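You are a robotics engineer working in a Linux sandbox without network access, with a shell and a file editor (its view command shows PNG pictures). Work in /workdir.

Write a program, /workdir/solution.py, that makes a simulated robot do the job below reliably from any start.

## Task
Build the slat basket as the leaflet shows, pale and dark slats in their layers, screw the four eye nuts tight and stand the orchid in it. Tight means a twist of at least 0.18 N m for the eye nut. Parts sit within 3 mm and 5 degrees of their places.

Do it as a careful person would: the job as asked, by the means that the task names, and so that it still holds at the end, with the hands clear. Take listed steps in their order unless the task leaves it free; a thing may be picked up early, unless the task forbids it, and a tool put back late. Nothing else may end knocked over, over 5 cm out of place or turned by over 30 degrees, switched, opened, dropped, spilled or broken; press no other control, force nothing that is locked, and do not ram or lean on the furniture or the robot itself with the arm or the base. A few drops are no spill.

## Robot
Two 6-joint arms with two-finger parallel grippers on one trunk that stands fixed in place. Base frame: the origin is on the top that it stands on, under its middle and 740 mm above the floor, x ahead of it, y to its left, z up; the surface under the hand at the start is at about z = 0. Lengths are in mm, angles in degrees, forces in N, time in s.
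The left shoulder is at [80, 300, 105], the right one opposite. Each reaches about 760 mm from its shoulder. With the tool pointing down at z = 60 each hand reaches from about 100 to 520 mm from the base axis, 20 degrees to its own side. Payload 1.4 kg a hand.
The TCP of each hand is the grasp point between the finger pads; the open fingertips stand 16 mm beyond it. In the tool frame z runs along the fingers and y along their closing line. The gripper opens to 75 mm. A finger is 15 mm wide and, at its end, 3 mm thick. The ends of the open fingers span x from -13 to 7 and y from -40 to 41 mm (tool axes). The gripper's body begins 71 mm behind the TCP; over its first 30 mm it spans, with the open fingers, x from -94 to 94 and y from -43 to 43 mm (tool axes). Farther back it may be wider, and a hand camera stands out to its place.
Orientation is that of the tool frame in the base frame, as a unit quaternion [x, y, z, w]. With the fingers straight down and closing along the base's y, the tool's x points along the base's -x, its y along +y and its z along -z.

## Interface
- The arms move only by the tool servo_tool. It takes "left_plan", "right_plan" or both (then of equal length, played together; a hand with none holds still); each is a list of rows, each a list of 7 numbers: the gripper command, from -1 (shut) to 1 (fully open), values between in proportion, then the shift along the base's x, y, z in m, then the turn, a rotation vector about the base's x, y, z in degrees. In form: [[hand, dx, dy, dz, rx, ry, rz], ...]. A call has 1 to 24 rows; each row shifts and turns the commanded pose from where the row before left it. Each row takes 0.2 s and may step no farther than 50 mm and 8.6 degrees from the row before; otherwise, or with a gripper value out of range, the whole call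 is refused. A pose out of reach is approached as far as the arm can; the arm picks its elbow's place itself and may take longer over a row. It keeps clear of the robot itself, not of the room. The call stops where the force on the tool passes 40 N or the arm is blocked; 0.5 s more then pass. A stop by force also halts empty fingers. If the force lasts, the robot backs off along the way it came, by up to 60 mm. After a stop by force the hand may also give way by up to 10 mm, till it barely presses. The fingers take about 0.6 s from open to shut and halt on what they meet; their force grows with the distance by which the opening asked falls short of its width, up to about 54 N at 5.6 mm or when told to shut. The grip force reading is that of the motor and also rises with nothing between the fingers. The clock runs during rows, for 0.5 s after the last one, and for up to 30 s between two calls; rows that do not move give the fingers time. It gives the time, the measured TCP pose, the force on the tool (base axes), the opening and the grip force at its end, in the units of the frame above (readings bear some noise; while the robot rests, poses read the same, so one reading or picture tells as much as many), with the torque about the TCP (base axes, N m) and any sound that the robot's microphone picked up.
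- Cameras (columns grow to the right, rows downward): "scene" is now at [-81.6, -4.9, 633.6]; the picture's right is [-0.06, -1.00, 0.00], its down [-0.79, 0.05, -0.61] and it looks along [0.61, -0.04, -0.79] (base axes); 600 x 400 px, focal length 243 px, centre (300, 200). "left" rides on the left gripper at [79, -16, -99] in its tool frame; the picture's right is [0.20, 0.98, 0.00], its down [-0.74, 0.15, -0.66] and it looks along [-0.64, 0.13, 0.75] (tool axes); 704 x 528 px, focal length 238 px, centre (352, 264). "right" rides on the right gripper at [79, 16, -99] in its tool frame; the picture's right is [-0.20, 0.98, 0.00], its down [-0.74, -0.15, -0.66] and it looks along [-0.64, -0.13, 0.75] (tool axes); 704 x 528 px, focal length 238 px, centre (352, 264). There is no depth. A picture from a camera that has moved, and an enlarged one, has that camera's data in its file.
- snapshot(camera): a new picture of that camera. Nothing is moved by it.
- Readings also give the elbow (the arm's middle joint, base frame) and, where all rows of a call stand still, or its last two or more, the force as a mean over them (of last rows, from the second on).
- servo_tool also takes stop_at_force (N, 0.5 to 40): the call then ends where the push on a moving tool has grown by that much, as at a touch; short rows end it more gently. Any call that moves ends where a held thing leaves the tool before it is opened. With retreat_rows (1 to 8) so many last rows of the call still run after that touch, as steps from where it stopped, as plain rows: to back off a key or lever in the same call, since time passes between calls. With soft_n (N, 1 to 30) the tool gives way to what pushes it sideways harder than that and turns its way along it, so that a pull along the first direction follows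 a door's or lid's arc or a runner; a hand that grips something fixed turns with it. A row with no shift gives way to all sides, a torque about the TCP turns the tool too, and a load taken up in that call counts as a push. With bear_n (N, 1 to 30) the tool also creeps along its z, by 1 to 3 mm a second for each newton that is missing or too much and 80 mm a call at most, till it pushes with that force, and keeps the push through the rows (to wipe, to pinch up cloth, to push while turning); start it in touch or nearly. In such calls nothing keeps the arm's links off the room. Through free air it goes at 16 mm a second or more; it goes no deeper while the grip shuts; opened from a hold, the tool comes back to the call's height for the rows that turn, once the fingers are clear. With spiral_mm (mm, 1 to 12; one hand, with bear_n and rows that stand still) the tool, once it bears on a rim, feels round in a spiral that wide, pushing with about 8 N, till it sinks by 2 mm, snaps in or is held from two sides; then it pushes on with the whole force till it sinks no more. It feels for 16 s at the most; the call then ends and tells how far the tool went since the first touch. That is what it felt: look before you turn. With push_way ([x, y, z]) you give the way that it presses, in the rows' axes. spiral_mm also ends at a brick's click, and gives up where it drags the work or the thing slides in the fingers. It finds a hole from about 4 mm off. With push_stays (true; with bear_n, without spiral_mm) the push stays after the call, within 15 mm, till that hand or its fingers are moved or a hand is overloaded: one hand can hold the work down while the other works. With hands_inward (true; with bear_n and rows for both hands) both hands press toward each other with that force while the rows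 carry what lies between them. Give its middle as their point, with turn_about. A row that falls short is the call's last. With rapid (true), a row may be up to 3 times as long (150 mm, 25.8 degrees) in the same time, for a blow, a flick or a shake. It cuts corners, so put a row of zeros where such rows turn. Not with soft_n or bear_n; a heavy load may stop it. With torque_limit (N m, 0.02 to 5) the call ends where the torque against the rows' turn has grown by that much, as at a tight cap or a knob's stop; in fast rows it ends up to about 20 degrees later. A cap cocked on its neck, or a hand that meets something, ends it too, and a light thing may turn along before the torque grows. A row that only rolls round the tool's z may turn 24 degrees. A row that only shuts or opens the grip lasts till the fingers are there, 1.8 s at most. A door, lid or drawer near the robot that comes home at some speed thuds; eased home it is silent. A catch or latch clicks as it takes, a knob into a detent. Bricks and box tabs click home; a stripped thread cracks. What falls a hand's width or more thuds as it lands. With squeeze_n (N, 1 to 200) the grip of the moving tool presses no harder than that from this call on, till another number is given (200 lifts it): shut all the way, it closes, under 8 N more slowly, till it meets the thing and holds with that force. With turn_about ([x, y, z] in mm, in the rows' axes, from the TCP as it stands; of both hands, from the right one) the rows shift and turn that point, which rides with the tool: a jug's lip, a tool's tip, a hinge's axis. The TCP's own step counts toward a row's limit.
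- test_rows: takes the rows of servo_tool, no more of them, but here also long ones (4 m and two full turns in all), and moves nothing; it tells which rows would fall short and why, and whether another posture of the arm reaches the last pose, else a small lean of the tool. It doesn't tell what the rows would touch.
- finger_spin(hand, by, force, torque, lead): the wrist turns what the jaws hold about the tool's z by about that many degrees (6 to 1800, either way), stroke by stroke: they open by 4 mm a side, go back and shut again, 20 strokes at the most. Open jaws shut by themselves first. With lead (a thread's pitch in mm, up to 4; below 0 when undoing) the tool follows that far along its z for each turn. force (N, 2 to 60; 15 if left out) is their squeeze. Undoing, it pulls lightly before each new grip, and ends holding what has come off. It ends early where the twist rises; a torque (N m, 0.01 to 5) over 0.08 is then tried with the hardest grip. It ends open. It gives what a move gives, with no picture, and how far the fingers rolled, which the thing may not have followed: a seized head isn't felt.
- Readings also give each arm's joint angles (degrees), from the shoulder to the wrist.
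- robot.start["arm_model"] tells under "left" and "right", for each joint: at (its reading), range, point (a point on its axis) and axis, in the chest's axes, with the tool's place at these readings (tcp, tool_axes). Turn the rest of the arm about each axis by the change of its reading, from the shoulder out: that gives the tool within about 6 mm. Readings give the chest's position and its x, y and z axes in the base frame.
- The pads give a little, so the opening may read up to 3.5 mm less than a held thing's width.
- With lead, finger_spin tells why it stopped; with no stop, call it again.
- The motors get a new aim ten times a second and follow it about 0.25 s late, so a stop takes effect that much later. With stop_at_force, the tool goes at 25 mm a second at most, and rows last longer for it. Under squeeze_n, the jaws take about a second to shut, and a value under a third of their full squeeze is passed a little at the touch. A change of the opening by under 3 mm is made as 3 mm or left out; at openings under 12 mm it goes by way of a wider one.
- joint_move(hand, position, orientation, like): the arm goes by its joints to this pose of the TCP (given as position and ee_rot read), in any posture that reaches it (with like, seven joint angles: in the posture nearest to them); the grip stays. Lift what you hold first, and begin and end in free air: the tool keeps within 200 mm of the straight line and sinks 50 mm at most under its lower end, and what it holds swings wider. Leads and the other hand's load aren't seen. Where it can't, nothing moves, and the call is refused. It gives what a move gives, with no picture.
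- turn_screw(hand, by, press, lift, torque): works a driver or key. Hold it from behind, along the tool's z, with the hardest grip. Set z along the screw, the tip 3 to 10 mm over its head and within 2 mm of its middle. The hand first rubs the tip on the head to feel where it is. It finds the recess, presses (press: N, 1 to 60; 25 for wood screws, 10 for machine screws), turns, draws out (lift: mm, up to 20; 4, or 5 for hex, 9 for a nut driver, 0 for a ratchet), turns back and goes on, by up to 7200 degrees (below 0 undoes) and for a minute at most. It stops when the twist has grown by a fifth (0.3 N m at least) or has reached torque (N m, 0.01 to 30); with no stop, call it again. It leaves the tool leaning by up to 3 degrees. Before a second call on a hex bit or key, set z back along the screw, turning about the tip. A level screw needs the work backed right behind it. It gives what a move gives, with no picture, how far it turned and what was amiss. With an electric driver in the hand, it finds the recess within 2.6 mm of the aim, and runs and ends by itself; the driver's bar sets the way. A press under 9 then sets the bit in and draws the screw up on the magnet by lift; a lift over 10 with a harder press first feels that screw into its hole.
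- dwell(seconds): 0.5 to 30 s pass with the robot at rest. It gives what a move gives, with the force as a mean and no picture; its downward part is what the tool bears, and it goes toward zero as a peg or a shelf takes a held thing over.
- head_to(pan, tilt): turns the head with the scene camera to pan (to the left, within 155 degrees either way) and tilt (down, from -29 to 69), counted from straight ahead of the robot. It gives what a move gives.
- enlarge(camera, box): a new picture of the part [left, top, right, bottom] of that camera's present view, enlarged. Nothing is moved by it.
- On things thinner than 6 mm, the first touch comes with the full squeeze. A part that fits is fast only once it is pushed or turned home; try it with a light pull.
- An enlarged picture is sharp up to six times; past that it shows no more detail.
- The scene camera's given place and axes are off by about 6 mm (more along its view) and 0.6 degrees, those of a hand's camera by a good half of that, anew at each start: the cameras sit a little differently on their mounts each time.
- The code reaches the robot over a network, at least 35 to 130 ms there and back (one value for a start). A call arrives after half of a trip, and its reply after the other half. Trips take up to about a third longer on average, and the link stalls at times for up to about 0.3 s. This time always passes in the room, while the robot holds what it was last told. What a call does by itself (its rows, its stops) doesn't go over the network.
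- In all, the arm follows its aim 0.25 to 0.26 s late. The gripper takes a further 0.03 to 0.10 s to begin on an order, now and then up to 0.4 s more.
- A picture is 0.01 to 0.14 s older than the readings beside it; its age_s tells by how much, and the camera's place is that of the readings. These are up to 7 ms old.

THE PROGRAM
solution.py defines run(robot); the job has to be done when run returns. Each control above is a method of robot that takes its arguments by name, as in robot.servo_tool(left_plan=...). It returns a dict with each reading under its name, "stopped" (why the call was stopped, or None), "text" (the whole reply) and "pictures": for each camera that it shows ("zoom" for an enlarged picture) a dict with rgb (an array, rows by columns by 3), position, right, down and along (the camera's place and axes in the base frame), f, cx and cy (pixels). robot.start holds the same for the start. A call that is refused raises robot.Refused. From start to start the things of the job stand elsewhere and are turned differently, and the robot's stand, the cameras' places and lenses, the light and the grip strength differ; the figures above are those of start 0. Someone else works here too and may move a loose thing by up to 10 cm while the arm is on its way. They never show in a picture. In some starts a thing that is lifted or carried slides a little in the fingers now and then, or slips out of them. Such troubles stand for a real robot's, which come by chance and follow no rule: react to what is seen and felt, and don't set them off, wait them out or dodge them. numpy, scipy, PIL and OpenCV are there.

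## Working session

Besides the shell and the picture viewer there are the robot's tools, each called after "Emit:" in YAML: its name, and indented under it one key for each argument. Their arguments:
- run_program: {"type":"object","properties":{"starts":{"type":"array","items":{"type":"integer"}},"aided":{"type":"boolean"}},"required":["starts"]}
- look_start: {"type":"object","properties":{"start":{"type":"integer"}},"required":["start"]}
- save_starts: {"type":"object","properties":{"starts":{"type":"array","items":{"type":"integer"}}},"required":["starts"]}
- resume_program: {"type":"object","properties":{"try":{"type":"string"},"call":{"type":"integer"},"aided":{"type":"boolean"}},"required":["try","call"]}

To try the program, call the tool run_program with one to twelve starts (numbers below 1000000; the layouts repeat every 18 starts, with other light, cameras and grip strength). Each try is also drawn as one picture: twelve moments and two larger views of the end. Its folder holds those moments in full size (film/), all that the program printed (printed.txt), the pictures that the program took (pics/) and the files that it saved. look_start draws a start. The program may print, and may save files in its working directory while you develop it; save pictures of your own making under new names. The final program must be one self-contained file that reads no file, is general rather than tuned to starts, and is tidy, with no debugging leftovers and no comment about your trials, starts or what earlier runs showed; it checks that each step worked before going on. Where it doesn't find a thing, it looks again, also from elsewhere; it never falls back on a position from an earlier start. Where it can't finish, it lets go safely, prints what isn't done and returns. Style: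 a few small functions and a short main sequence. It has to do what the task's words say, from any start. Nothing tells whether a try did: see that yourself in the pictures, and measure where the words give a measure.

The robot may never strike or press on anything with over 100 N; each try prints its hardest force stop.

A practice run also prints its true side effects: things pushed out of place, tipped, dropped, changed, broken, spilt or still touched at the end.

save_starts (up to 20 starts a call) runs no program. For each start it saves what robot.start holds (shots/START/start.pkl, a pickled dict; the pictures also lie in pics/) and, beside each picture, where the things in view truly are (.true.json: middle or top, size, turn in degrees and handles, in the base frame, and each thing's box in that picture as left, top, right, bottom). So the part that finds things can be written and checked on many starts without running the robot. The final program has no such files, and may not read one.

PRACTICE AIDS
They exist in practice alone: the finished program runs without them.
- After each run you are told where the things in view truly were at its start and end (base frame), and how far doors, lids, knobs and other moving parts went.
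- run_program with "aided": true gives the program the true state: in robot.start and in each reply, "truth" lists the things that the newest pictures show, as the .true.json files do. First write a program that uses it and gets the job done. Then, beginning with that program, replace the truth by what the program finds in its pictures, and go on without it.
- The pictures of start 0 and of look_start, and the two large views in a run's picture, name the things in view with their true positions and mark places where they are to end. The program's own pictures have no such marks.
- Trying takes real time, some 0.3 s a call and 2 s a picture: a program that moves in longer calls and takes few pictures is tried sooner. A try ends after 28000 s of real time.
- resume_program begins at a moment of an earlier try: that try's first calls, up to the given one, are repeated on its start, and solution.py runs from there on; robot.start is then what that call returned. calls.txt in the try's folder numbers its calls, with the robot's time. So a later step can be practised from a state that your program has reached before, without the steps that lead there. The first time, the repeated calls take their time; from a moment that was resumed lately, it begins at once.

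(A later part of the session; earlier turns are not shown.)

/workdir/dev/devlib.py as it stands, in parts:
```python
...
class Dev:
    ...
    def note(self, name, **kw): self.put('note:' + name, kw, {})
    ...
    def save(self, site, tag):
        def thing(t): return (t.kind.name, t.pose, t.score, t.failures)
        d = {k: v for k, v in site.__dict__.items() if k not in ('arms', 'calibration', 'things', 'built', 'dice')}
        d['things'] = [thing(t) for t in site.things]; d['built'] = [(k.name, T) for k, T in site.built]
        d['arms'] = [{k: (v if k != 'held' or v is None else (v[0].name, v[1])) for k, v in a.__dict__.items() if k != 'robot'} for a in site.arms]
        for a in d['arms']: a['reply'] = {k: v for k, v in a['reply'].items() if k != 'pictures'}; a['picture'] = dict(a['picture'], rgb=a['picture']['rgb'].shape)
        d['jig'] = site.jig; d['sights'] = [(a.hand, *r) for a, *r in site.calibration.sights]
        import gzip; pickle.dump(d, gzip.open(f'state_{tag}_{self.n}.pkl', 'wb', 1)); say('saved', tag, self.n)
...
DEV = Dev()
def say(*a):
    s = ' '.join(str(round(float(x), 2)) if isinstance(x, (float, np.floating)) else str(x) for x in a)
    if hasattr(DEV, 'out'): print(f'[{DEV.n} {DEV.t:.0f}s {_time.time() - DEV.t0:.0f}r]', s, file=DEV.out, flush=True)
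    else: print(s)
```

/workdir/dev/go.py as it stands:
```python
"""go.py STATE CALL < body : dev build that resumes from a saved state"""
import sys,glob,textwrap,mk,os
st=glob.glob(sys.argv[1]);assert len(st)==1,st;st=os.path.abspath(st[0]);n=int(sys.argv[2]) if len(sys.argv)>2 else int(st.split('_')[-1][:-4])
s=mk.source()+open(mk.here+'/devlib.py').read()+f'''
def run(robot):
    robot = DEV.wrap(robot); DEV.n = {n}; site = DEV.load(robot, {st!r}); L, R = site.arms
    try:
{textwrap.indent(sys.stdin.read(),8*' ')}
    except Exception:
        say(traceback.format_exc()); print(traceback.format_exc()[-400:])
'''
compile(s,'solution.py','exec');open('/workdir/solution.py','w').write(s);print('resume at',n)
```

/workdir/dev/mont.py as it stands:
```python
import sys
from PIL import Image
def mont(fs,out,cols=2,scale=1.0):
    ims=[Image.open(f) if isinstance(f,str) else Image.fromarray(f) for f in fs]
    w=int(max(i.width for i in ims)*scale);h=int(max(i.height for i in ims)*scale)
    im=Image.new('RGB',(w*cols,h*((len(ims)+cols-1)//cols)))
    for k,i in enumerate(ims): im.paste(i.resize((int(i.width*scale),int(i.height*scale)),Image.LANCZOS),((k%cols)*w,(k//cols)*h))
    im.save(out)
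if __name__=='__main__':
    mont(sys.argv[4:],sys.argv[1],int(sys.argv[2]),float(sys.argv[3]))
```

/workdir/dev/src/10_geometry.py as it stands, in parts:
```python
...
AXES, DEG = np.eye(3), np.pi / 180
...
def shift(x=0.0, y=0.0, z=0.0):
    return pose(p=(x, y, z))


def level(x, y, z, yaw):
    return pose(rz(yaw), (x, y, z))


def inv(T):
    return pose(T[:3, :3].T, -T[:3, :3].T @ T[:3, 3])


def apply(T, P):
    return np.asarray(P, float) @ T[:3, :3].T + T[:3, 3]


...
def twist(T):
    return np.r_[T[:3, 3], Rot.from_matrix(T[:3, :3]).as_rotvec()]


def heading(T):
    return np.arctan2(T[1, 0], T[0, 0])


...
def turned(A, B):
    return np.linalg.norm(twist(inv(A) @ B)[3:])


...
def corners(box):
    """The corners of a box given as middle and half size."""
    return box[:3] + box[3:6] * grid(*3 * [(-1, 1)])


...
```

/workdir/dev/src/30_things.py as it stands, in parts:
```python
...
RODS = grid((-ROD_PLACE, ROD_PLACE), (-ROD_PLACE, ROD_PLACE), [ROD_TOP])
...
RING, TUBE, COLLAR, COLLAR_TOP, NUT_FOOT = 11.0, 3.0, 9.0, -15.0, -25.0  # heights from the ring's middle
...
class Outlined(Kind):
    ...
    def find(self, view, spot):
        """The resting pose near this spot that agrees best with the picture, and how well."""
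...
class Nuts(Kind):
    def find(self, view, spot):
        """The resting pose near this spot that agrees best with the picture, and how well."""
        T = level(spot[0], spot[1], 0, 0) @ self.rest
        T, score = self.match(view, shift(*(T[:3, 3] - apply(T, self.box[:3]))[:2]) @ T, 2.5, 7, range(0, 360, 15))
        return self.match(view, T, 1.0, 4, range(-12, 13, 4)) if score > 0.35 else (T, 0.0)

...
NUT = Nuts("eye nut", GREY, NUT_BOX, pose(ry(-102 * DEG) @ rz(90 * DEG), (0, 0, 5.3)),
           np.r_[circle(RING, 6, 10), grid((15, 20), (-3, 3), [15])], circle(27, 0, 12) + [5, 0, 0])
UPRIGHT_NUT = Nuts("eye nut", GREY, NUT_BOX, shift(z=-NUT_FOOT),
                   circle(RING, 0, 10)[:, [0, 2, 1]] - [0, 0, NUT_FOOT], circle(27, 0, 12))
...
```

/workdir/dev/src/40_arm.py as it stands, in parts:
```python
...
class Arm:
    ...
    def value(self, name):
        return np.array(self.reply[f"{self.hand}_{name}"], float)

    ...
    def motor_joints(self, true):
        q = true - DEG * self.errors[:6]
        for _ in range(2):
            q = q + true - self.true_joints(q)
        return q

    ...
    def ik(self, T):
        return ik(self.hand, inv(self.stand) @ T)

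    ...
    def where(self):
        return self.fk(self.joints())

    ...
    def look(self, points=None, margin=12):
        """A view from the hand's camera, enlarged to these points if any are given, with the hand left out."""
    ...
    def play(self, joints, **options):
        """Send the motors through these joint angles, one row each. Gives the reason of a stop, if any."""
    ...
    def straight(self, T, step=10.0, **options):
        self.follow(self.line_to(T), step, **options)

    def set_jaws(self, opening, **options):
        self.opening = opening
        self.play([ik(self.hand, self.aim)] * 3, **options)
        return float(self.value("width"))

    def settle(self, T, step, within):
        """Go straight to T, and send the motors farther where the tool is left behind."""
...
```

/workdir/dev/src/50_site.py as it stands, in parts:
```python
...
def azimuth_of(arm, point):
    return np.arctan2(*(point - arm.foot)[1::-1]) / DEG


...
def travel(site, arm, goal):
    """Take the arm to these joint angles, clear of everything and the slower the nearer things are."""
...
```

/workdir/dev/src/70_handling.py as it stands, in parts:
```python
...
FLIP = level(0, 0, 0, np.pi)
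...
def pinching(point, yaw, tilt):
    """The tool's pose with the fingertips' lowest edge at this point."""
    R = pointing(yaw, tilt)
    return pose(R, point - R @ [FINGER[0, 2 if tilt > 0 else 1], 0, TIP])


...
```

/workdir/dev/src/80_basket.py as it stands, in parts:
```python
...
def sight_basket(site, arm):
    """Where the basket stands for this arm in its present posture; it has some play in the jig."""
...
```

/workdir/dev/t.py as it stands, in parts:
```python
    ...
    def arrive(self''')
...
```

View /tmp/a.png

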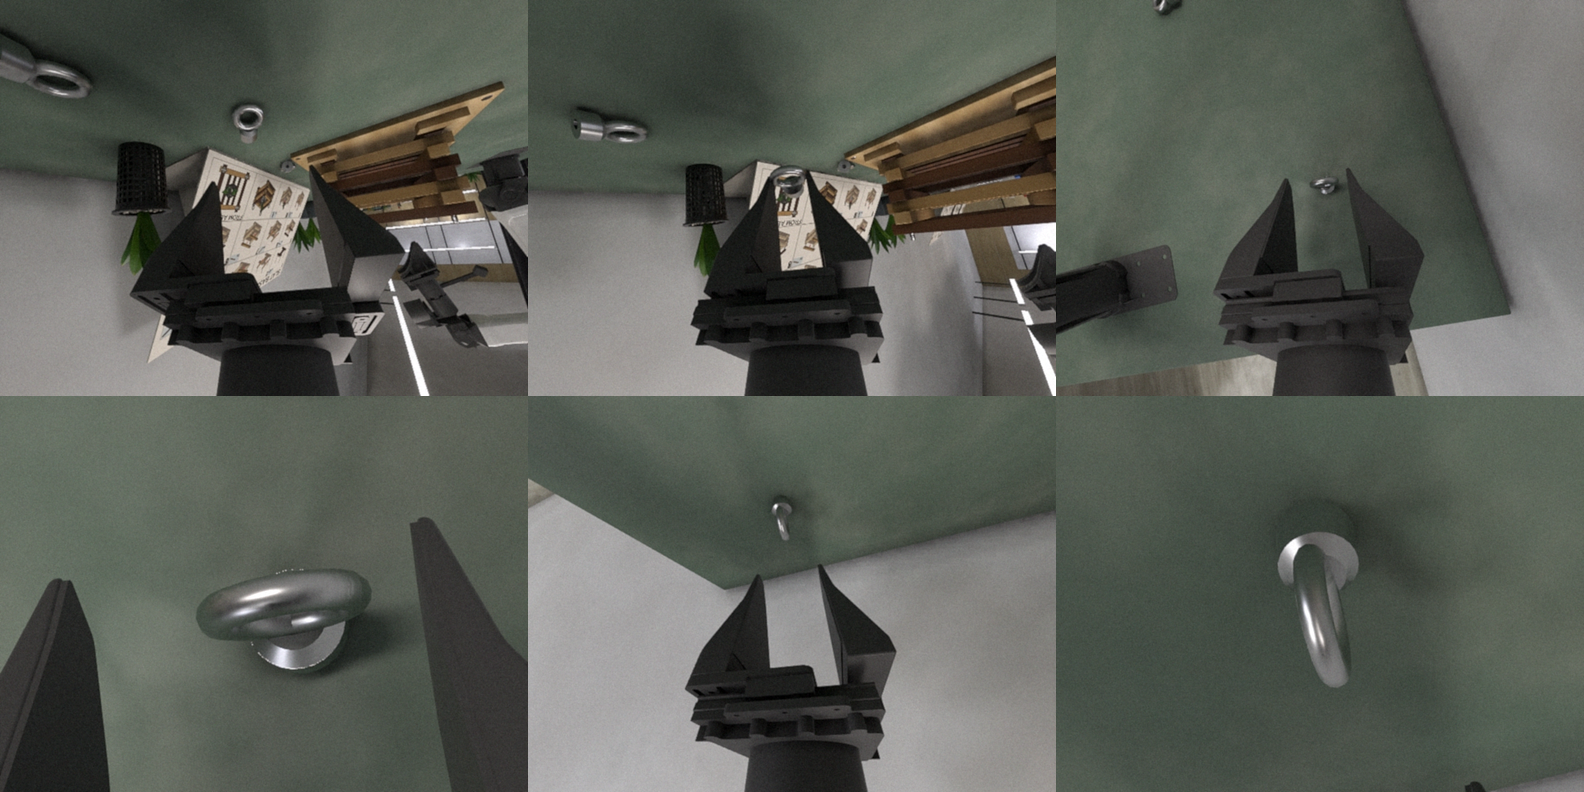

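```bash
cd /workdir/dev; cp ../runs/020_start0/state_above_486.pkl st/above_486.pkl; python3 go.py st/above_486.pkl 486 <<'E'
arm = R
view = arm.look(apply(site.stood, corners(NUT.box)), 25)
T, score = UPRIGHT_NUT.find(view, site.stood[:3, 3]); say(score, twist(inv(site.stood) @ T) / [1, 1, 1, DEG, DEG, DEG])
DEV.note('nut', T=T)
g = pinching((-2, 0, -6), 0, 28)
if turned(T @ g, arm.where()) > 1.5: T = T @ FLIP
arm.set_jaws(22)
arm.arrive(shift(z=22) @ T @ g, 1.2)
arm.look(apply(T, corners(NUT.box)), 25)
arm.settle(T @ g, 3, 1.2)
arm.look(apply(T, corners(NUT.box)), 25)
seat = inv(arm.where()) @ T
say(arm.set_jaws(0), twist(seat @ g))
arm.held = UPRIGHT_NUT, inv(g)
arm.straight(shift(z=40) @ T @ g, 5)
arm.look(apply(arm.where() @ inv(g), corners(NUT.box)), 25)
rod = apply(site.jig, RODS[0]); az = azimuth_of(arm, rod)
def nut_at(z, yaw): return level(*apply(basket, RODS[0])[:2], apply(basket, RODS[0])[2] + z - NUT_FOOT, (az + yaw) * DEG)
basket = site.jig
travel(site, arm, arm.ik(nut_at(15, 45) @ g))
arm.arrive(nut_at(5, 45) @ g, 1.5)
basket = sight_basket(site, arm)
arm.arrive(nut_at(5, 45) @ g, 0.8)
arm.look()
arm.look(apply(nut_at(-8, 45), corners(NUT.box)), 10)
site.basket = basket
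DEV.save(site, 'over')
E
```

```text
resume at 486
```

Emit:
resume_program:
  try: "020_start0"
  call: 486

```text
start 0: the program ran to its end; ended at 905 s after 18 calls; force stops 0; side effects: sb nut is still touched; picture: runs/021_start0/film.png
truly, at the start (base frame, mm): pale slat middle [278.0, 14.0, 7.0], turned 4.0 degrees; pale slat middle [362.0, 109.0, 7.0], turned -6.0 degrees; pale slat middle [331.0, 155.0, 7.0], turned 2.0 degrees; pale slat middle [302.0, 203.0, 7.0], turned 179.0 degrees; dark slat middle [182.0, -151.0, 7.0], turned -82.0 degrees; dark slat middle [311.0, -293.0, 7.0], turned -9.0 degrees; dark slat middle [298.0, -364.0, 7.0], turned -5.0 degrees; dark slat middle [266.0, -424.0, 7.0], turned -5.0 degrees; pale slat middle [270.0, 254.0, 7.0], turned 10.0 degrees; pale slat middle [363.0, 314.0, 7.0], turned -3.0 degrees; pale slat middle [426.0, 399.0, 7.0], turned 1.0 degrees; pale slat middle [511.0, 158.0, 7.0], turned -101.0 degrees; dark slat middle [262.0, -506.0, 7.0], turned 178.0 degrees; dark slat middle [472.0, -551.0, 7.0], turned 10.0 degrees; basket orchid middle [612.0, -359.0, 72.0], turned -1.0 degrees; eye nut middle [539.0, -442.0, 7.0], turned 162.0 degrees
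truly, at the end (base frame, mm): pale slat middle [441.0, -104.0, 44.0], turned -90.0 degrees; pale slat middle [379.0, -167.0, 30.0], turned 0.0 degrees; pale slat middle [380.0, -41.0, 30.0], turned 0.0 degrees; pale slat middle [318.0, -103.0, 44.0], turned 90.0 degrees; dark slat middle [380.0, -166.0, 58.0], turned -180.0 degrees; dark slat middle [441.0, -105.0, 72.0], turned 90.0 degrees; dark slat middle [317.0, -105.0, 72.0], turned 90.0 degrees; dark slat middle [378.0, -42.0, 58.0], turned 0.0 degrees; pale slat middle [379.0, -167.0, 86.0], turned -180.0 degrees; pale slat middle [380.0, -42.0, 86.0], turned -1.0 degrees; pale slat middle [442.0, -105.0, 100.0], turned -90.0 degrees; pale slat middle [318.0, -103.0, 100.0], turned -90.0 degrees; dark slat middle [379.0, -167.0, 114.0], turned 180.0 degrees; dark slat middle [380.0, -41.0, 114.0], turned 0.0 degrees; eye nut middle [539.0, -442.0, 7.0], turned 162.0 degrees; eye nut middle [316.0, -168.0, 154.0], turned -106.0 degrees
```

```bash
cd /workdir; cat runs/021_start0/say.txt | head -30; P=runs/021_start0/pics; python3 dev/mont.py /tmp/a.png 3 0.75 $(ls $P/*zoom.png | tail -5) $(ls $P/*right.png | tail -1)
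```

```text
[487 877s 1r] 0.72 [  -1.48   -0.42    0.     -0.     -0.   -178.43]
[489 881s 2r]   arrive 1.4 [ 0.98 -0.31  2.72]
[490 882s 2r]   arrive 0.15 [ 0.01 -0.15 -0.11]
[492 885s 4r]   settle [-0.9  -0.06 -0.25] [-0.5  2.2  0.1]
[492 885s 4r]   settle [-0.9  -0.06 -0.25] [-0.5  2.2  0.1]
[494 887s 5r] 5.4 [ 0.02  0.89 -0.29  0.   -0.   -0.  ]
[499 900s 16r]   arrive 1.67 [-1.56 -0.61 -0.07]
[500 902s 17r]   arrive 0.88 [ 0.14 -0.09 -2.45]
[501 902s 18r]  sight 0.73 364 [ 0.71 -0.87  0.41  0.23  0.07 -0.02] 0.68 322 [-0.43 -0.15  0.08 -0.02  0.   -0.18]
[502 904s 20r]   arrive 0.74 [-0.11 -0.65 -0.97]
[504 904s 21r] saved over 504
```

View /tmp/a.png

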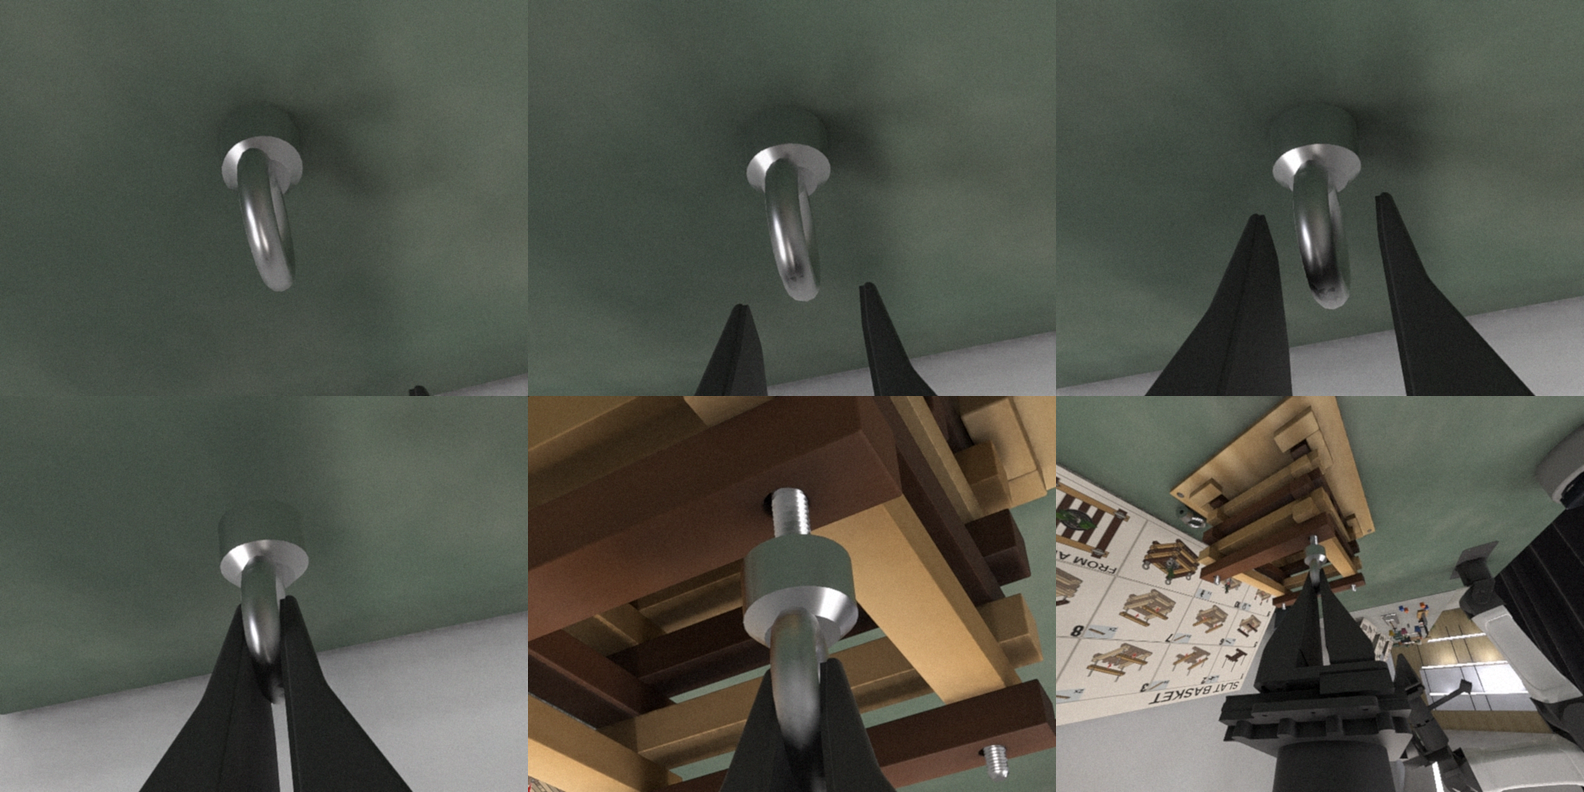

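```bash
cd /workdir/dev; cp ../runs/021_start0/state_over_504.pkl st/over_504.pkl; cat > nutlib.txt <<'E'
arm = R; g = inv(arm.held[1]); basket = site.basket
rod = apply(basket, RODS[0]); az = azimuth_of(arm, rod)
def nut_at(z, yaw, dx=0, dy=0): return level(rod[0] + dx, rod[1] + dy, rod[2] + z - NUT_FOOT, (az + yaw) * DEG)
def tell(tag):
    N = arm.where() @ inv(g); say(tag, apply(N, [0, 0, NUT_FOOT]) - rod, (heading(N) / DEG - az + 180) % 360 - 180, N[:2, 2] / DEG, arm.value('contact_force'), arm.value('ft_torque'), float(arm.value('width')), arm.reply.get('sound'), arm.reply['stopped'])
def pic(): return arm.look(apply(nut_at(-10, 45), corners(NUT.box)), 10)
def arc(z, a, b, step=8, **kw): return arm.play([arm.motor_joints(arm.ik(nut_at(z, y) @ g)) for y in np.linspace(a, b, int(np.ceil(abs(a - b) / step)) + 1)[1:]], **kw)
E
(cat nutlib.txt; cat <<'E'
tell('over')
for z in (0, -3, -6, -9):
    arm.straight(nut_at(z, 45) @ g, 1.0); tell(f'down {z}')
pic()
arc(-9, 45, 0); tell('turn'); pic()
arc(-9, 0, -45); tell('turn'); pic()
print(arm.reply['text'])
for z in (-3, 2, 6):
    arm.straight(nut_at(z, -45) @ g, 1.0); tell(f'up {z}'); pic()
E
) | python3 go.py st/over_504.pkl 504
```

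```text
resume at 504
```

Emit:
resume_program:
  try: "021_start0"
  call: 504

```text
start 0: the program ran to its end; ended at 922 s after 15 calls; force stops 0; side effects: sb nut is still touched; picture: runs/022_start0/film.png
truly, at the start (base frame, mm): pale slat middle [278.0, 14.0, 7.0], turned 4.0 degrees; pale slat middle [362.0, 109.0, 7.0], turned -6.0 degrees; pale slat middle [331.0, 155.0, 7.0], turned 2.0 degrees; pale slat middle [302.0, 203.0, 7.0], turned 179.0 degrees; dark slat middle [182.0, -151.0, 7.0], turned -82.0 degrees; dark slat middle [311.0, -293.0, 7.0], turned -9.0 degrees; dark slat middle [298.0, -364.0, 7.0], turned -5.0 degrees; dark slat middle [266.0, -424.0, 7.0], turned -5.0 degrees; pale slat middle [270.0, 254.0, 7.0], turned 10.0 degrees; pale slat middle [363.0, 314.0, 7.0], turned -3.0 degrees; pale slat middle [426.0, 399.0, 7.0], turned 1.0 degrees; pale slat middle [511.0, 158.0, 7.0], turned -101.0 degrees; dark slat middle [262.0, -506.0, 7.0], turned 178.0 degrees; dark slat middle [472.0, -551.0, 7.0], turned 10.0 degrees; basket orchid middle [612.0, -359.0, 72.0], turned -1.0 degrees; eye nut middle [539.0, -442.0, 7.0], turned 162.0 degrees
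truly, at the end (base frame, mm): pale slat middle [439.0, -105.0, 45.0], turned -90.0 degrees; pale slat middle [378.0, -168.0, 32.0], turned 0.0 degrees; pale slat middle [378.0, -43.0, 32.0], turned 0.0 degrees; pale slat middle [316.0, -106.0, 47.0], turned 90.0 degrees; dark slat middle [379.0, -167.0, 60.0], turned -180.0 degrees; dark slat middle [441.0, -105.0, 72.0], turned 91.0 degrees; dark slat middle [317.0, -106.0, 75.0], turned 90.0 degrees; dark slat middle [377.0, -43.0, 59.0], turned 0.0 degrees; pale slat middle [379.0, -167.0, 88.0], turned -180.0 degrees; pale slat middle [380.0, -44.0, 87.0], turned 0.0 degrees; pale slat middle [441.0, -106.0, 100.0], turned -90.0 degrees; pale slat middle [318.0, -105.0, 103.0], turned -90.0 degrees; dark slat middle [380.0, -167.0, 116.0], turned 180.0 degrees; dark slat middle [380.0, -43.0, 115.0], turned 0.0 degrees; basket orchid middle [612.0, -359.0, 72.0], turned -1.0 degrees; eye nut middle [539.0, -442.0, 7.0], turned 162.0 degrees
time: 915.0
left_position: [291.3, 302.1, 232.4]
left_ee_rot: [-0.011, 0.979, 0.008, 0.202]
left_contact_force: [-0.3, 0.1, -0.3]
left_ft_torque: [0.03, 0.01, 0.0]
left_width: 35.6
left_grasp_force: 0.0
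left_joint angles: [0.1, -15.3, 0.0, 93.0, 79.0, 91.2, 1.1]
left_elbow: [10.0, 299.9, 360.0]
right_position: [313.2, -162.5, 164.5]
right_ee_rot: [0.114, 0.958, -0.033, 0.262]
right_contact_force: [-4.8, -2.3, -1.1]
right_ft_torque: [0.02, -0.29, 0.11]
right_width: 5.4
right_grasp_force: 54.3
right_joint angles: [35.7, -8.8, 0.0, 105.0, 62.9, 112.9, 45.1]
right_elbow: [43.0, -312.0, 366.1]
right joints allow a turn about the tool's z of: [70.0, -180.0]
chest position: [0.1, 0.1, 105.0]
chest axes: [[1.0, 0.0, 0.0], [0.0, 1.0, 0.0], [0.0, 0.0, 1.0]]
head pan, tilt: [-3.5, 52.2]
```

```bash
cd /workdir; cat runs/022_start0/say.txt | head -30; P=runs/022_start0/pics; python3 dev/mont.py /tmp/a.png 3 0.75 $(ls $P/*zoom.png | tail -6)
```

```text
[504 905s 0r] over [-0.21 -0.75  4.01] 45.29 [0.15 0.17] [1.8 1.  0.1] [-0.07  0.02 -0.03] 5.4 None None
[505 906s 1r] down 0 [ 0.63 -0.38 -0.71] 45.33 [-0.04  0.01] [ 0.6 -0.8 -0.2] [0.   0.03 0.03] 5.4 None None
[506 908s 3r] down -3 [ 1.05 -0.22 -1.66] 45.42 [-0.41 -0.1 ] [0.7 0.  2.5] [-0.04  0.06 -0.05] 5.4 None None
[507 909s 4r] down -6 [ 1.16 -0.23 -2.18] 45.39 [-0.58 -0.23] [0.9 0.7 2.3] [-0.07  0.07 -0.01] 5.4 None None
[508 911s 6r] down -9 [ 0.73  0.6  -5.18] 45.32 [-0.5  -0.34] [0.  0.1 2.7] [-0.22  0.19 -0.02] 5.4 None None
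[510 913s 10r] turn [ 0.03  1.47 -5.54] 0.18 [-0.73 -0.22] [ 0.3 -0.5  2.5] [ 0.07 -0.11  0.05] 5.4 None None
[512 915s 13r] turn [ 0.39  1.45 -5.51] -43.96 [-0.86 -0.09] [-4.8 -2.3 -1.1] [ 0.02 -0.29  0.11] 5.4 None None
[514 918s 17r] up -3 [ 1.1   1.57 -4.45] -44.68 [-0.37  0.28] [ 0.  -1.9 -4.1] [ 0.03 -0.12 -0.02] 5.4 None None
[516 920s 21r] up 2 [ 0.68  1.88 -2.81] -44.86 [0.12 0.42] [-1.2 -0.8 -3.7] [ 0.07 -0.09 -0.03] 5.4 None None
[518 922s 24r] up 6 [ 0.63  2.45 -1.08] -44.71 [0.51 0.64] [ 0.5 -0.9 -4.6] [-0.05 -0.06  0.06] 5.4 None None
```

View /tmp/a.png

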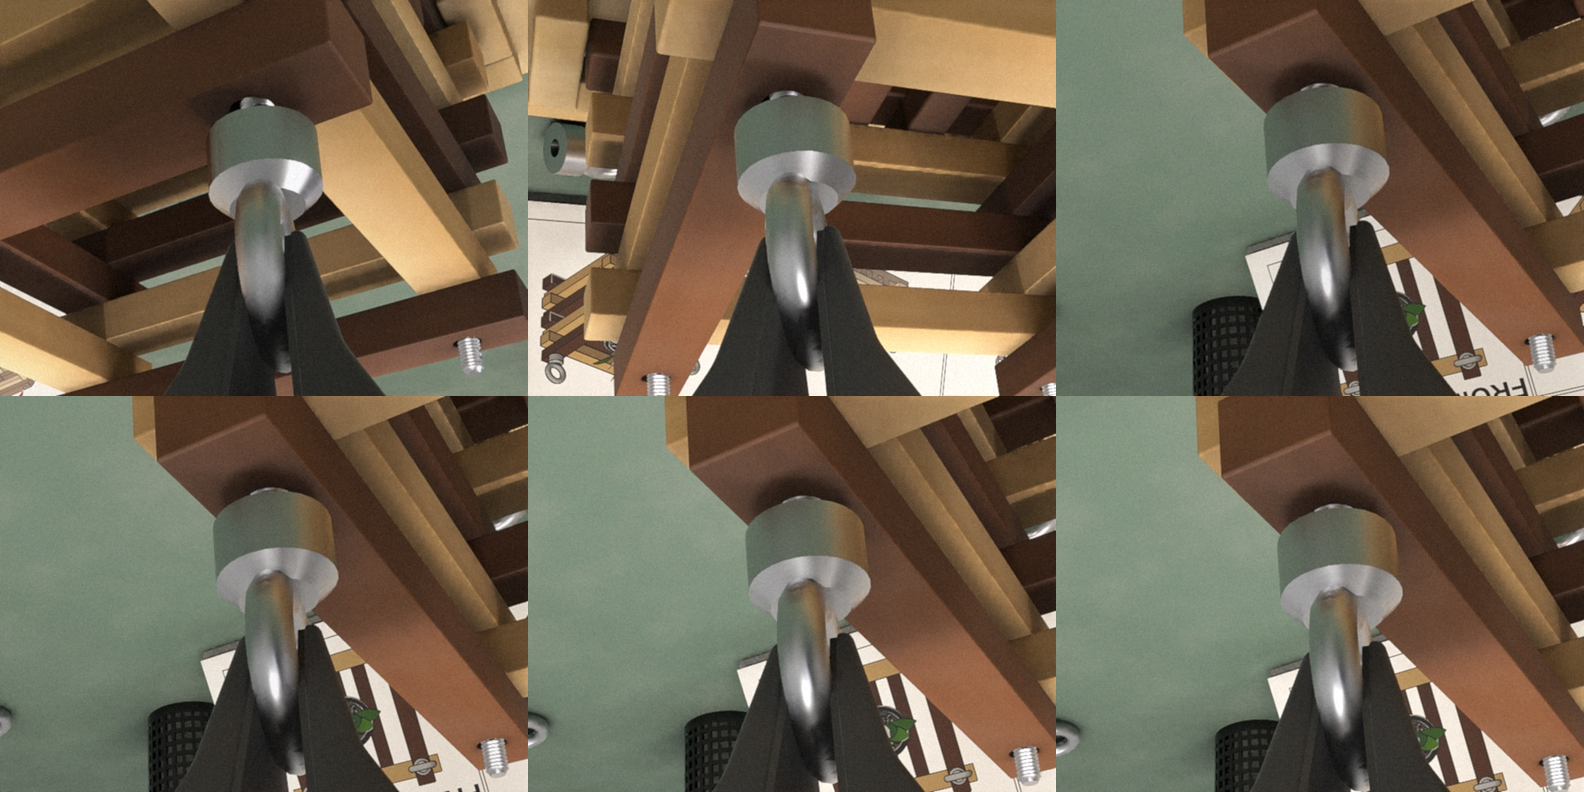

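```bash
cd /workdir/dev; (cat nutlib.txt; cat <<'E'
arm.straight(nut_at(-9, 45) @ g, 1.0); tell('down')
arc(-9, 45, -45); tell('turn')
z = -5.5
for k in range(40):
    arm.opening = 42; arm.play([ik(arm.hand, arm.aim)])
    arc(z, -45, 45); 
    off = arm.where()[:3, 3] - (nut_at(z, 45) @ g)[:3, 3]
    arm.opening = 0; arm.play([ik(arm.hand, arm.aim)]); say('grip', k, off, float(arm.value('width')), arm.value('ft_torque'))
    if k % 4 == 3: DEV.save(site, 'stroke'); pic()
    stop = arc(z, 45, -45, torque_limit=0.2); tell(f'turn {k}')
    z -= 0.25
    if stop: print(arm.reply['text'][:300]); break
pic(); DEV.save(site, 'seated')
E
) | python3 go.py st/over_504.pkl 504
```

```text
resume at 504
```

Emit:
resume_program:
  try: "021_start0"
  call: 504

```text
start 0: the program ran to its end; ended at 1107 s after 92 calls; force stops 0; side effects: sb nut is still touched; picture: runs/023_start0/film.png
truly, at the start (base frame, mm): pale slat middle [278.0, 14.0, 7.0], turned 4.0 degrees; pale slat middle [362.0, 109.0, 7.0], turned -6.0 degrees; pale slat middle [331.0, 155.0, 7.0], turned 2.0 degrees; pale slat middle [302.0, 203.0, 7.0], turned 179.0 degrees; dark slat middle [182.0, -151.0, 7.0], turned -82.0 degrees; dark slat middle [311.0, -293.0, 7.0], turned -9.0 degrees; dark slat middle [298.0, -364.0, 7.0], turned -5.0 degrees; dark slat middle [266.0, -424.0, 7.0], turned -5.0 degrees; pale slat middle [270.0, 254.0, 7.0], turned 10.0 degrees; pale slat middle [363.0, 314.0, 7.0], turned -3.0 degrees; pale slat middle [426.0, 399.0, 7.0], turned 1.0 degrees; pale slat middle [511.0, 158.0, 7.0], turned -101.0 degrees; dark slat middle [262.0, -506.0, 7.0], turned 178.0 degrees; dark slat middle [472.0, -551.0, 7.0], turned 10.0 degrees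; basket orchid middle [612.0, -359.0, 72.0], turned -1.0 degrees; eye nut middle [539.0, -442.0, 7.0], turned 162.0 degrees
truly, at the end (base frame, mm): pale slat middle [439.0, -106.0, 44.0], turned -91.0 degrees; pale slat middle [377.0, -169.0, 30.0], turned 0.0 degrees; pale slat middle [379.0, -44.0, 30.0], turned 0.0 degrees; pale slat middle [316.0, -106.0, 44.0], turned 90.0 degrees; dark slat middle [378.0, -168.0, 58.0], turned 180.0 degrees; dark slat middle [440.0, -107.0, 72.0], turned 90.0 degrees; dark slat middle [316.0, -106.0, 72.0], turned 90.0 degrees; dark slat middle [377.0, -44.0, 58.0], turned 0.0 degrees; pale slat middle [378.0, -168.0, 86.0], turned 180.0 degrees; pale slat middle [379.0, -44.0, 86.0], turned 0.0 degrees; pale slat middle [440.0, -107.0, 100.0], turned -90.0 degrees; pale slat middle [317.0, -106.0, 100.0], turned -90.0 degrees; dark slat middle [378.0, -169.0, 114.0], turned 180.0 degrees; dark slat middle [379.0, -44.0, 114.0], turned 0.0 degrees; basket orchid middle [612.0, -359.0, 72.0], turned -1.0 degrees; eye nut middle [539.0, -442.0, 7.0], turned 162.0 degrees
time: 1107.3
left_position: [291.2, 302.4, 232.4]
left_ee_rot: [-0.011, 0.979, 0.008, 0.202]
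left_contact_force: [-1.0, -0.4, 0.7]
left_ft_torque: [0.0, 0.01, 0.02]
left_width: 35.6
left_grasp_force: 0.1
left_joint angles: [0.1, -15.4, 0.0, 93.0, 79.0, 91.2, 1.2]
left_elbow: [9.9, 300.0, 359.8]
righ
```

```bash
cd /workdir; cat runs/023_start0/say.txt | head -100; P=runs/023_start0/pics; python3 dev/mont.py /tmp/a.png 3 0.6 $(ls $P/*zoom.png | tail -6)
```

```text
[505 908s 2r] down [ 0.76  0.62 -2.25] 45.24 [-0.89 -0.36] [ 0.8 -1.1  2.7] [-0.08  0.04 -0.04] 5.4 None None
[506 911s 5r] turn [ 0.82  0.98 -5.6 ] -44.05 [-0.77 -0.24] [-2.  -1.3 -0.7] [-0.07 -0.29  0.06] 5.4 None None
[509 917s 7r] grip 0 [-0.25  1.07 -0.84] 27.3 [ 0.04 -0.07 -0.03]
[510 920s 10r] turn 0 [-0.32  0.32 -6.43] -44.36 [0.1  0.29] [-2.  -2.9 -3.4] [ 0.02 -0.1   0.09] 27.3 None None
[513 925s 11r] grip 1 [ 0.85  0.98 -0.95] 5.4 [ 0.    0.   -0.03]
[514 930s 15r] turn 1 [ 1.33  0.3  -6.15] -44.51 [-0.15  0.04] [ 0.3 -2.3 -4.9] [-0.04 -0.13  0.09] 5.4 None None
[517 935s 17r] grip 2 [ 0.35  0.59 -0.62] 27.0 [-0.03 -0.04 -0.04]
[518 939s 20r] turn 2 [ 1.33  0.23 -6.38] -44.3 [-0.6   0.27] [ 0.6 -1.6 -1.8] [-0.17  0.19  0.07] 27.0 None None
[521 944s 22r] grip 3 [ 1.26  2.31 -0.19] 5.4 [ 0.03  0.03 -0.03]
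[521 944s 22r] saved stroke 521
[523 948s 26r] turn 3 [ 1.89  0.02 -6.95] -44.68 [-0.38  0.27] [ 0.1 -1.   0.1] [0.   0.09 0.05] 5.4 None None
[526 953s 27r] grip 4 [1.24 0.69 0.66] 27.0 [ 0.03 -0.05 -0.03]
[527 957s 30r] turn 4 [ 1.65 -0.44 -6.17] -44.39 [-0.5   0.11] [-0.3 -1.  -0.2] [-0.07  0.08  0.05] 27.0 None None
[530 962s 32r] grip 5 [0.55 0.96 0.29] 5.4 [-0.21  0.07  0.01]
[531 966s 34r] turn 5 [ 1.17  0.22 -6.35] -44.81 [-0.48  0.38] [-1.6 -1.7  0.3] [0.09 0.03 0.09] 5.4 None None
[534 972s 36r] grip 6 [ 0.55  1.35 -0.05] 27.0 [ 0.   -0.08 -0.04]
[535 975s 39r] turn 6 [ 1.34  0.24 -6.97] -44.53 [-0.6   0.22] [-0.2 -1.1  0.1] [-0.11 -0.11  0.05] 27.0 None None
[538 981s 40r] grip 7 [ 1.36  0.59 -0.33] 5.4 [0.05 0.05 0.  ]
[538 981s 40r] saved stroke 538
[540 985s 44r] turn 7 [ 0.75  0.77 -7.68] -44.36 [-0.63  0.03] [ 0.1 -2.4 -0.5] [0.01 0.18 0.11] 5.4 None None
[543 990s 46r] grip 8 [ 1.15 -0.11 -0.17] 27.3 [ 0.03 -0.06 -0.02]
[544 994s 49r] turn 8 [ 0.67  0.43 -8.07] -44.19 [-0.34  0.26] [-1.6 -2.1 -2.6] [-0.04 -0.13  0.06] 27.3 None None
[547 999s 50r] grip 9 [-0.24  1.74  0.36] 5.4 [ 0.01 -0.01  0.01]
[548 1002s 54r] turn 9 [ 1.59  0.63 -7.2 ] -44.32 [-0.86 -0.06] [-0.5 -0.3  2.7] [-0.01  0.16  0.08] 5.4 None None
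[551 1008s 56r] grip 10 [-0.24  0.97 -0.3 ] 27.0 [-0.01 -0.01 -0.04]
[552 1012s 59r] turn 10 [-0.19  0.45 -8.25] -44.42 [-0.24  0.2 ] [ 1.7 -0.5  1.3] [-0.12  0.18  0.07] 27.0 None None
[555 1017s 61r] grip 11 [-0.43  1.46 -0.04] 5.4 [ 0.04 -0.03 -0.01]
[555 1017s 61r] saved stroke 555
[557 1021s 65r] turn 11 [ 0.08  0.76 -8.68] -44.03 [-0.37  0.07] [ 1.2 -0.9  1.3] [0.05 0.1  0.07] 5.4 None None
[560 1027s 67r] grip 12 [ 0.36  0.36 -0.83] 27.0 [ 0.11 -0.11  0.02]
[561 1031s 71r] turn 12 [-0.16  0.62 -9.66] -44.41 [-0.28  0.09] [-0.5 -0.8 -0.6] [-0.16  0.24  0.07] 27.0 None None
[564 1036s 74r] grip 13 [1.56 0.4  0.51] 5.4 [ 0.13 -0.03  0.  ]
[565 1040s 80r] turn 13 [ 0.61  0.36 -8.86] -44.65 [-0.39  0.17] [-1.7 -1.5 -0.1] [-0.12 -0.1   0.08] 5.4 None None
[568 1046s 84r] grip 14 [ 0.27  0.96 -0.31] 27.0 [-0.05 -0.12 -0.02]
[569 1050s 89r] turn 14 [ 0.58  0.39 -9.64] -44.63 [-0.04  0.  ] [-1.6 -3.6 -4.2] [ 0.12 -0.2   0.08] 27.0 None None
[572 1056s 92r] grip 15 [ 0.66  0.95 -0.41] 5.4 [ 0.08  0.03 -0.01]
[572 1056s 92r] saved stroke 572
[574 1059s 97r] turn 15 [ 1.1  -0.1  -9.16] -44.68 [-0.38  0.27] [-1.4 -0.8  0.8] [ 0.01 -0.09  0.05] 5.4 None None
[577 1064s 100r] grip 16 [ 1.38  0.28 -1.48] 27.0 [ 0.03 -0.14 -0.05]
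[578 1069s 105r] turn 16 [  0.02   0.48 -11.13] -44.38 [ 0.2  -0.09] [-1.4 -1.4 -1.6] [-0.02 -0.17  0.06] 27.0 None None
[581 1074s 108r] grip 17 [ 1.28  1.36 -0.46] 5.4 [-0.03  0.    0.01]
[582 1078s 112r] turn 17 [  1.54   0.23 -10.55] -44.71 [-0.25  0.37] [-0.5 -3.7 -1.3] [0.11 0.11 0.08] 5.4 None None
[585 1083s 115r] grip 18 [-0.22  0.93 -1.32] 27.0 [ 0.06 -0.06 -0.02]
[586 1087s 119r] turn 18 [ -0.51   1.21 -11.25] -44.38 [-0.05 -0.05] [-1.5 -1.7 -2.2] [-0.13  0.17  0.03] 27.0 None None
[589 1092s 122r] grip 19 [ 0.86 -0.11  0.19] 5.4 [ 0.07  0.08 -0.09]
[589 1092s 122r] saved stroke 589
[591 1096s 128r] turn 19 [  0.22   0.66 -10.36] -44.34 [-0.22  0.34] [ 1.7 -0.4  0.8] [ 0.21 -0.08  0.11] 5.4 None None
[594 1102s 130r] grip 20 [-0.02  1.62 -1.07] 27.0 [ 0.04 -0.14 -0.03]
[595 1107s 140r] stop right stopped in row 11 (right hand): the torque grew by the amount asked; the commanded pose is now the measured one
[595 1107s 140r] turn 20 [  0.13   1.38 -11.7 ] -28.52 [-0.25  0.18] [0.9 1.1 0.4] [ 0.08  0.11 -0.08] 27.0 None stopped in row 11 (right hand): the torque grew by the amount asked; the commanded pose is now the measured one
[596 1107s 140r] saved seated 596
```

View /tmp/a.png

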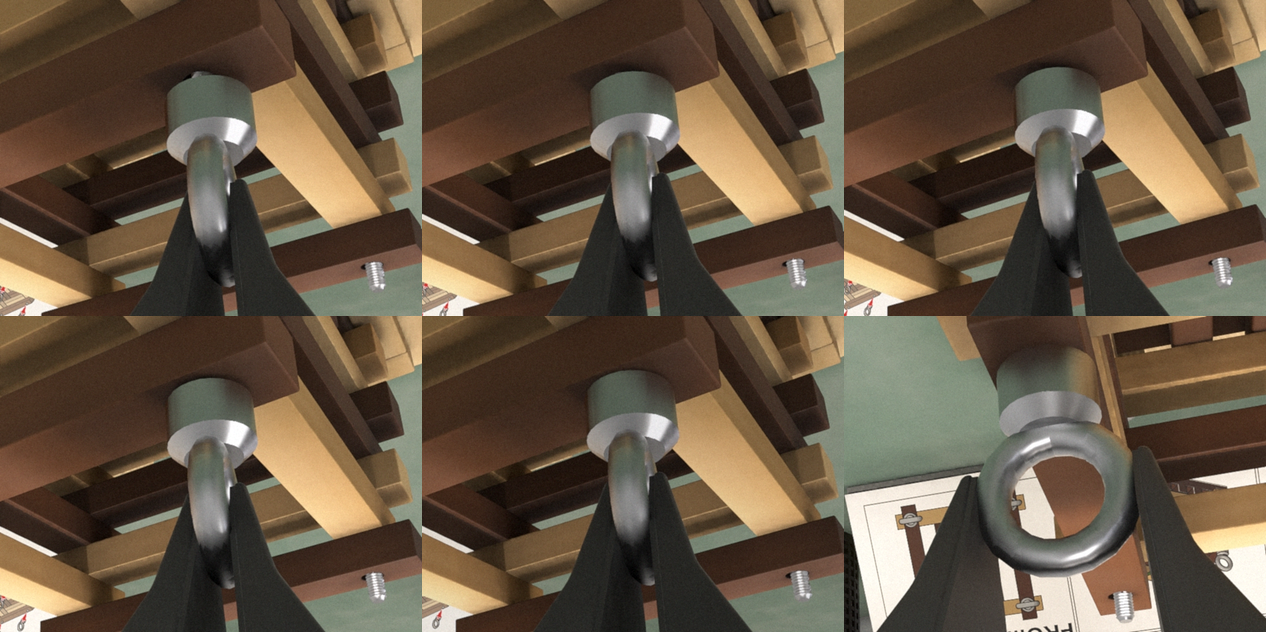

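```bash
cd /workdir/dev; cp ../runs/023_start0/state_seated_596.pkl st/seated_596.pkl; cp ../runs/023_start0/state_stroke_589.pkl st/stroke_589.pkl; (cat nutlib.txt; cat <<'E'
y = -28.5
for k in range(16):
    q = arm.motor_joints(arm.ik(nut_at(-11.5, y - 3) @ g)); y -= 3
    stop = arm.play([q] * 4); tell(f'step {y}')
    if k % 3 == 2: pic()
    if stop or 'crack' in arm.reply['text']: print(arm.reply['text'][-200:]); break
say([k for k in arm.reply])
pic()
E
) | python3 go.py st/seated_596.pkl 596
```

```text
resume at 596
```

Emit:
resume_program:
  try: "023_start0"
  call: 596

```text
start 0: the program ran to its end; ended at 1132 s after 22 calls; force stops 0; side effects: sb nut is still touched; picture: runs/024_start0/film.png
truly, at the start (base frame, mm): pale slat middle [278.0, 14.0, 7.0], turned 4.0 degrees; pale slat middle [362.0, 109.0, 7.0], turned -6.0 degrees; pale slat middle [331.0, 155.0, 7.0], turned 2.0 degrees; pale slat middle [302.0, 203.0, 7.0], turned 179.0 degrees; dark slat middle [182.0, -151.0, 7.0], turned -82.0 degrees; dark slat middle [311.0, -293.0, 7.0], turned -9.0 degrees; dark slat middle [298.0, -364.0, 7.0], turned -5.0 degrees; dark slat middle [266.0, -424.0, 7.0], turned -5.0 degrees; pale slat middle [270.0, 254.0, 7.0], turned 10.0 degrees; pale slat middle [363.0, 314.0, 7.0], turned -3.0 degrees; pale slat middle [426.0, 399.0, 7.0], turned 1.0 degrees; pale slat middle [511.0, 158.0, 7.0], turned -101.0 degrees; dark slat middle [262.0, -506.0, 7.0], turned 178.0 degrees; dark slat middle [472.0, -551.0, 7.0], turned 10.0 degrees; basket orchid middle [612.0, -359.0, 72.0], turned -1.0 degrees; eye nut middle [539.0, -442.0, 7.0], turned 162.0 degrees
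truly, at the end (base frame, mm): pale slat middle [440.0, -106.0, 44.0], turned -91.0 degrees; pale slat middle [377.0, -168.0, 30.0], turned -1.0 degrees; pale slat middle [380.0, -43.0, 30.0], turned 0.0 degrees; pale slat middle [317.0, -105.0, 44.0], turned 89.0 degrees; dark slat middle [378.0, -168.0, 58.0], turned 179.0 degrees; dark slat middle [440.0, -107.0, 72.0], turned 90.0 degrees; dark slat middle [317.0, -105.0, 72.0], turned 89.0 degrees; dark slat middle [378.0, -44.0, 58.0], turned -1.0 degrees; pale slat middle [378.0, -168.0, 86.0], turned 179.0 degrees; pale slat middle [380.0, -44.0, 86.0], turned -1.0 degrees; pale slat middle [441.0, -107.0, 100.0], turned -91.0 degrees; pale slat middle [317.0, -105.0, 100.0], turned -91.0 degrees; dark slat middle [378.0, -168.0, 114.0], turned 179.0 degrees; dark slat middle [380.0, -44.0, 114.0], turned 0.0 degrees; basket orchid middle [612.0, -359.0, 72.0], turned -1.0 degrees; eye nut middle [539.0, -442.0, 7.0], turned 162.0 degrees
```

```bash
cd /workdir; cat runs/024_start0/say.txt | head -100; P=runs/024_start0/pics; python3 dev/mont.py /tmp/a.png 3 0.6 $(ls $P/*zoom.png | tail -6)
```

```text
[597 1109s 2r] step -31.5 [  0.25   1.41 -11.69] -29.69 [-0.37  0.15] [-0.3 -2.1 -0.5] [-0.01 -0.03  0.16] 27.0 None None
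[598 1110s 5r] step -34.5 [  0.28   0.79 -11.64] -32.13 [-0.28 -0.06] [ 0.4 -0.5 -0.9] [-0.23  0.06  0.12] 27.0 None None
[599 1112s 7r] step -37.5 [  0.38   1.02 -11.7 ] -34.89 [-0.42  0.14] [ 0.6 -1.4 -0.5] [-0.21  0.12  0.18] 27.0 None None
[601 1114s 10r] step -40.5 [  0.08   1.28 -11.73] -38.12 [-0.39  0.24] [ 0.1 -1.  -0.5] [-0.15  0.16  0.14] 27.0 None None
[602 1115s 12r] step -43.5 [  0.48   1.42 -11.74] -41.05 [-0.14  0.02] [-0.1 -0.8  0. ] [-0.06 -0.01  0.17] 27.0 None None
[603 1116s 14r] step -46.5 [  0.23   1.61 -11.58] -43.79 [-0.26 -0.  ] [-0.6 -0.9  0.6] [-0.21  0.19  0.25] 27.0 None None
[605 1118s 17r] step -49.5 [  0.06   1.83 -11.57] -47.27 [-0.05  0.  ] [-0.2 -1.   0.6] [-0.08  0.    0.22] 27.0 None None
[606 1120s 19r] step -52.5 [  0.21   2.04 -11.49] -50.16 [-0.19  0.08] [-0.1 -1.   0.3] [-0.17  0.21  0.17] 27.0 None None
[607 1121s 21r] step -55.5 [  0.19   1.9  -11.49] -52.96 [-0.1   0.14] [-0.4 -1.1  0.6] [-0.08  0.06  0.23] 27.0 None None
[609 1123s 24r] step -58.5 [  0.23   1.98 -11.38] -56.21 [ 0.01 -0.03] [ 0.2 -1.4 -0.1] [-0.11  0.07  0.22] 27.0 None None
[610 1124s 25r] step -61.5 [  0.24   1.57 -11.37] -59.04 [0.18 0.  ] [ 0.4 -1.8 -0.3] [-0.06  0.04  0.22] 27.0 None None
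[611 1126s 27r] step -64.5 [  0.33   1.3  -11.37] -61.75 [ 0.19 -0.02] [ 0.5 -2.1 -0.2] [-0.08  0.11  0.3 ] 27.0 None None
[613 1127s 30r] step -67.5 [  0.37   1.15 -11.49] -64.37 [-0.03  0.06] [ 1.5 -0.6  0.4] [-0.24  0.24  0.26] 27.0 None None
[614 1129s 32r] step -70.5 [  0.56   0.75 -11.44] -67.78 [0.26 0.04] [-0.2 -1.7 -0.6] [-0.05  0.12  0.25] 27.0 None None
[615 1130s 34r] step -73.5 [  0.21   1.44 -11.53] -70.44 [0.18 0.21] [ 1.1 -2.3 -0.6] [-0.11  0.27  0.28] 27.0 None None
[617 1132s 37r] step -76.5 [  0.15   1.3  -11.5 ] -73.65 [0.09 0.26] [ 0.6 -2.9 -0.5] [-0.09  0.28  0.36] 27.0 None None
[617 1132s 37r] ['stopped', 'text', 'time', 'left_position', 'left_ee_rot', 'left_contact_force', 'left_mean force', 'left_ft_torque', 'left_width', 'left_grasp_force', 'left_joint angles', 'left_elbow', 'right_position', 'right_ee_rot', 'right_contact_force', 'right_mean force', 'right_ft_torque', 'right_width', 'right_grasp_force', 'right_joint angles', 'right_elbow', "right joints allow a turn about the tool's z of", 'chest position', 'chest axes', 'head pan, tilt', 'pictures']
```

View /tmp/a.png

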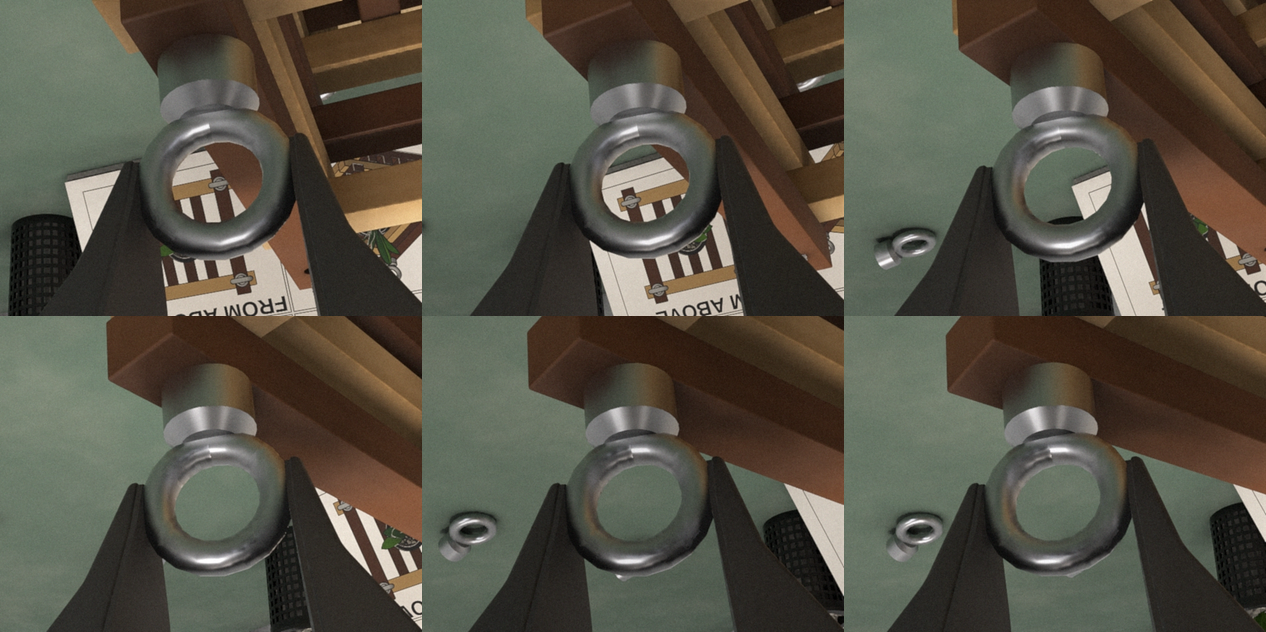

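```bash
cd /workdir/dev; (cat nutlib.txt; cat <<'E'
z = -11.5; y = -28.5
for k in range(5):
    while y > -58:
        arc(z, y, y - 10, 5); y -= 10; tell(f'step {y}')
        if 'crack' in arm.reply['text'] or arm.reply['stopped']: print(arm.reply['text'][-200:]); pic(); return
    y0 = heading(arm.where() @ inv(g)) / DEG - az + 90
    arm.opening = 42; arm.play([ik(arm.hand, arm.aim)])
    arc(z, y, y0); y = y0
    arm.opening = 0; arm.play([ik(arm.hand, arm.aim)]); tell('grip'); pic()
E
) | python3 go.py st/seated_596.pkl 596
```

```text
resume at 596
```

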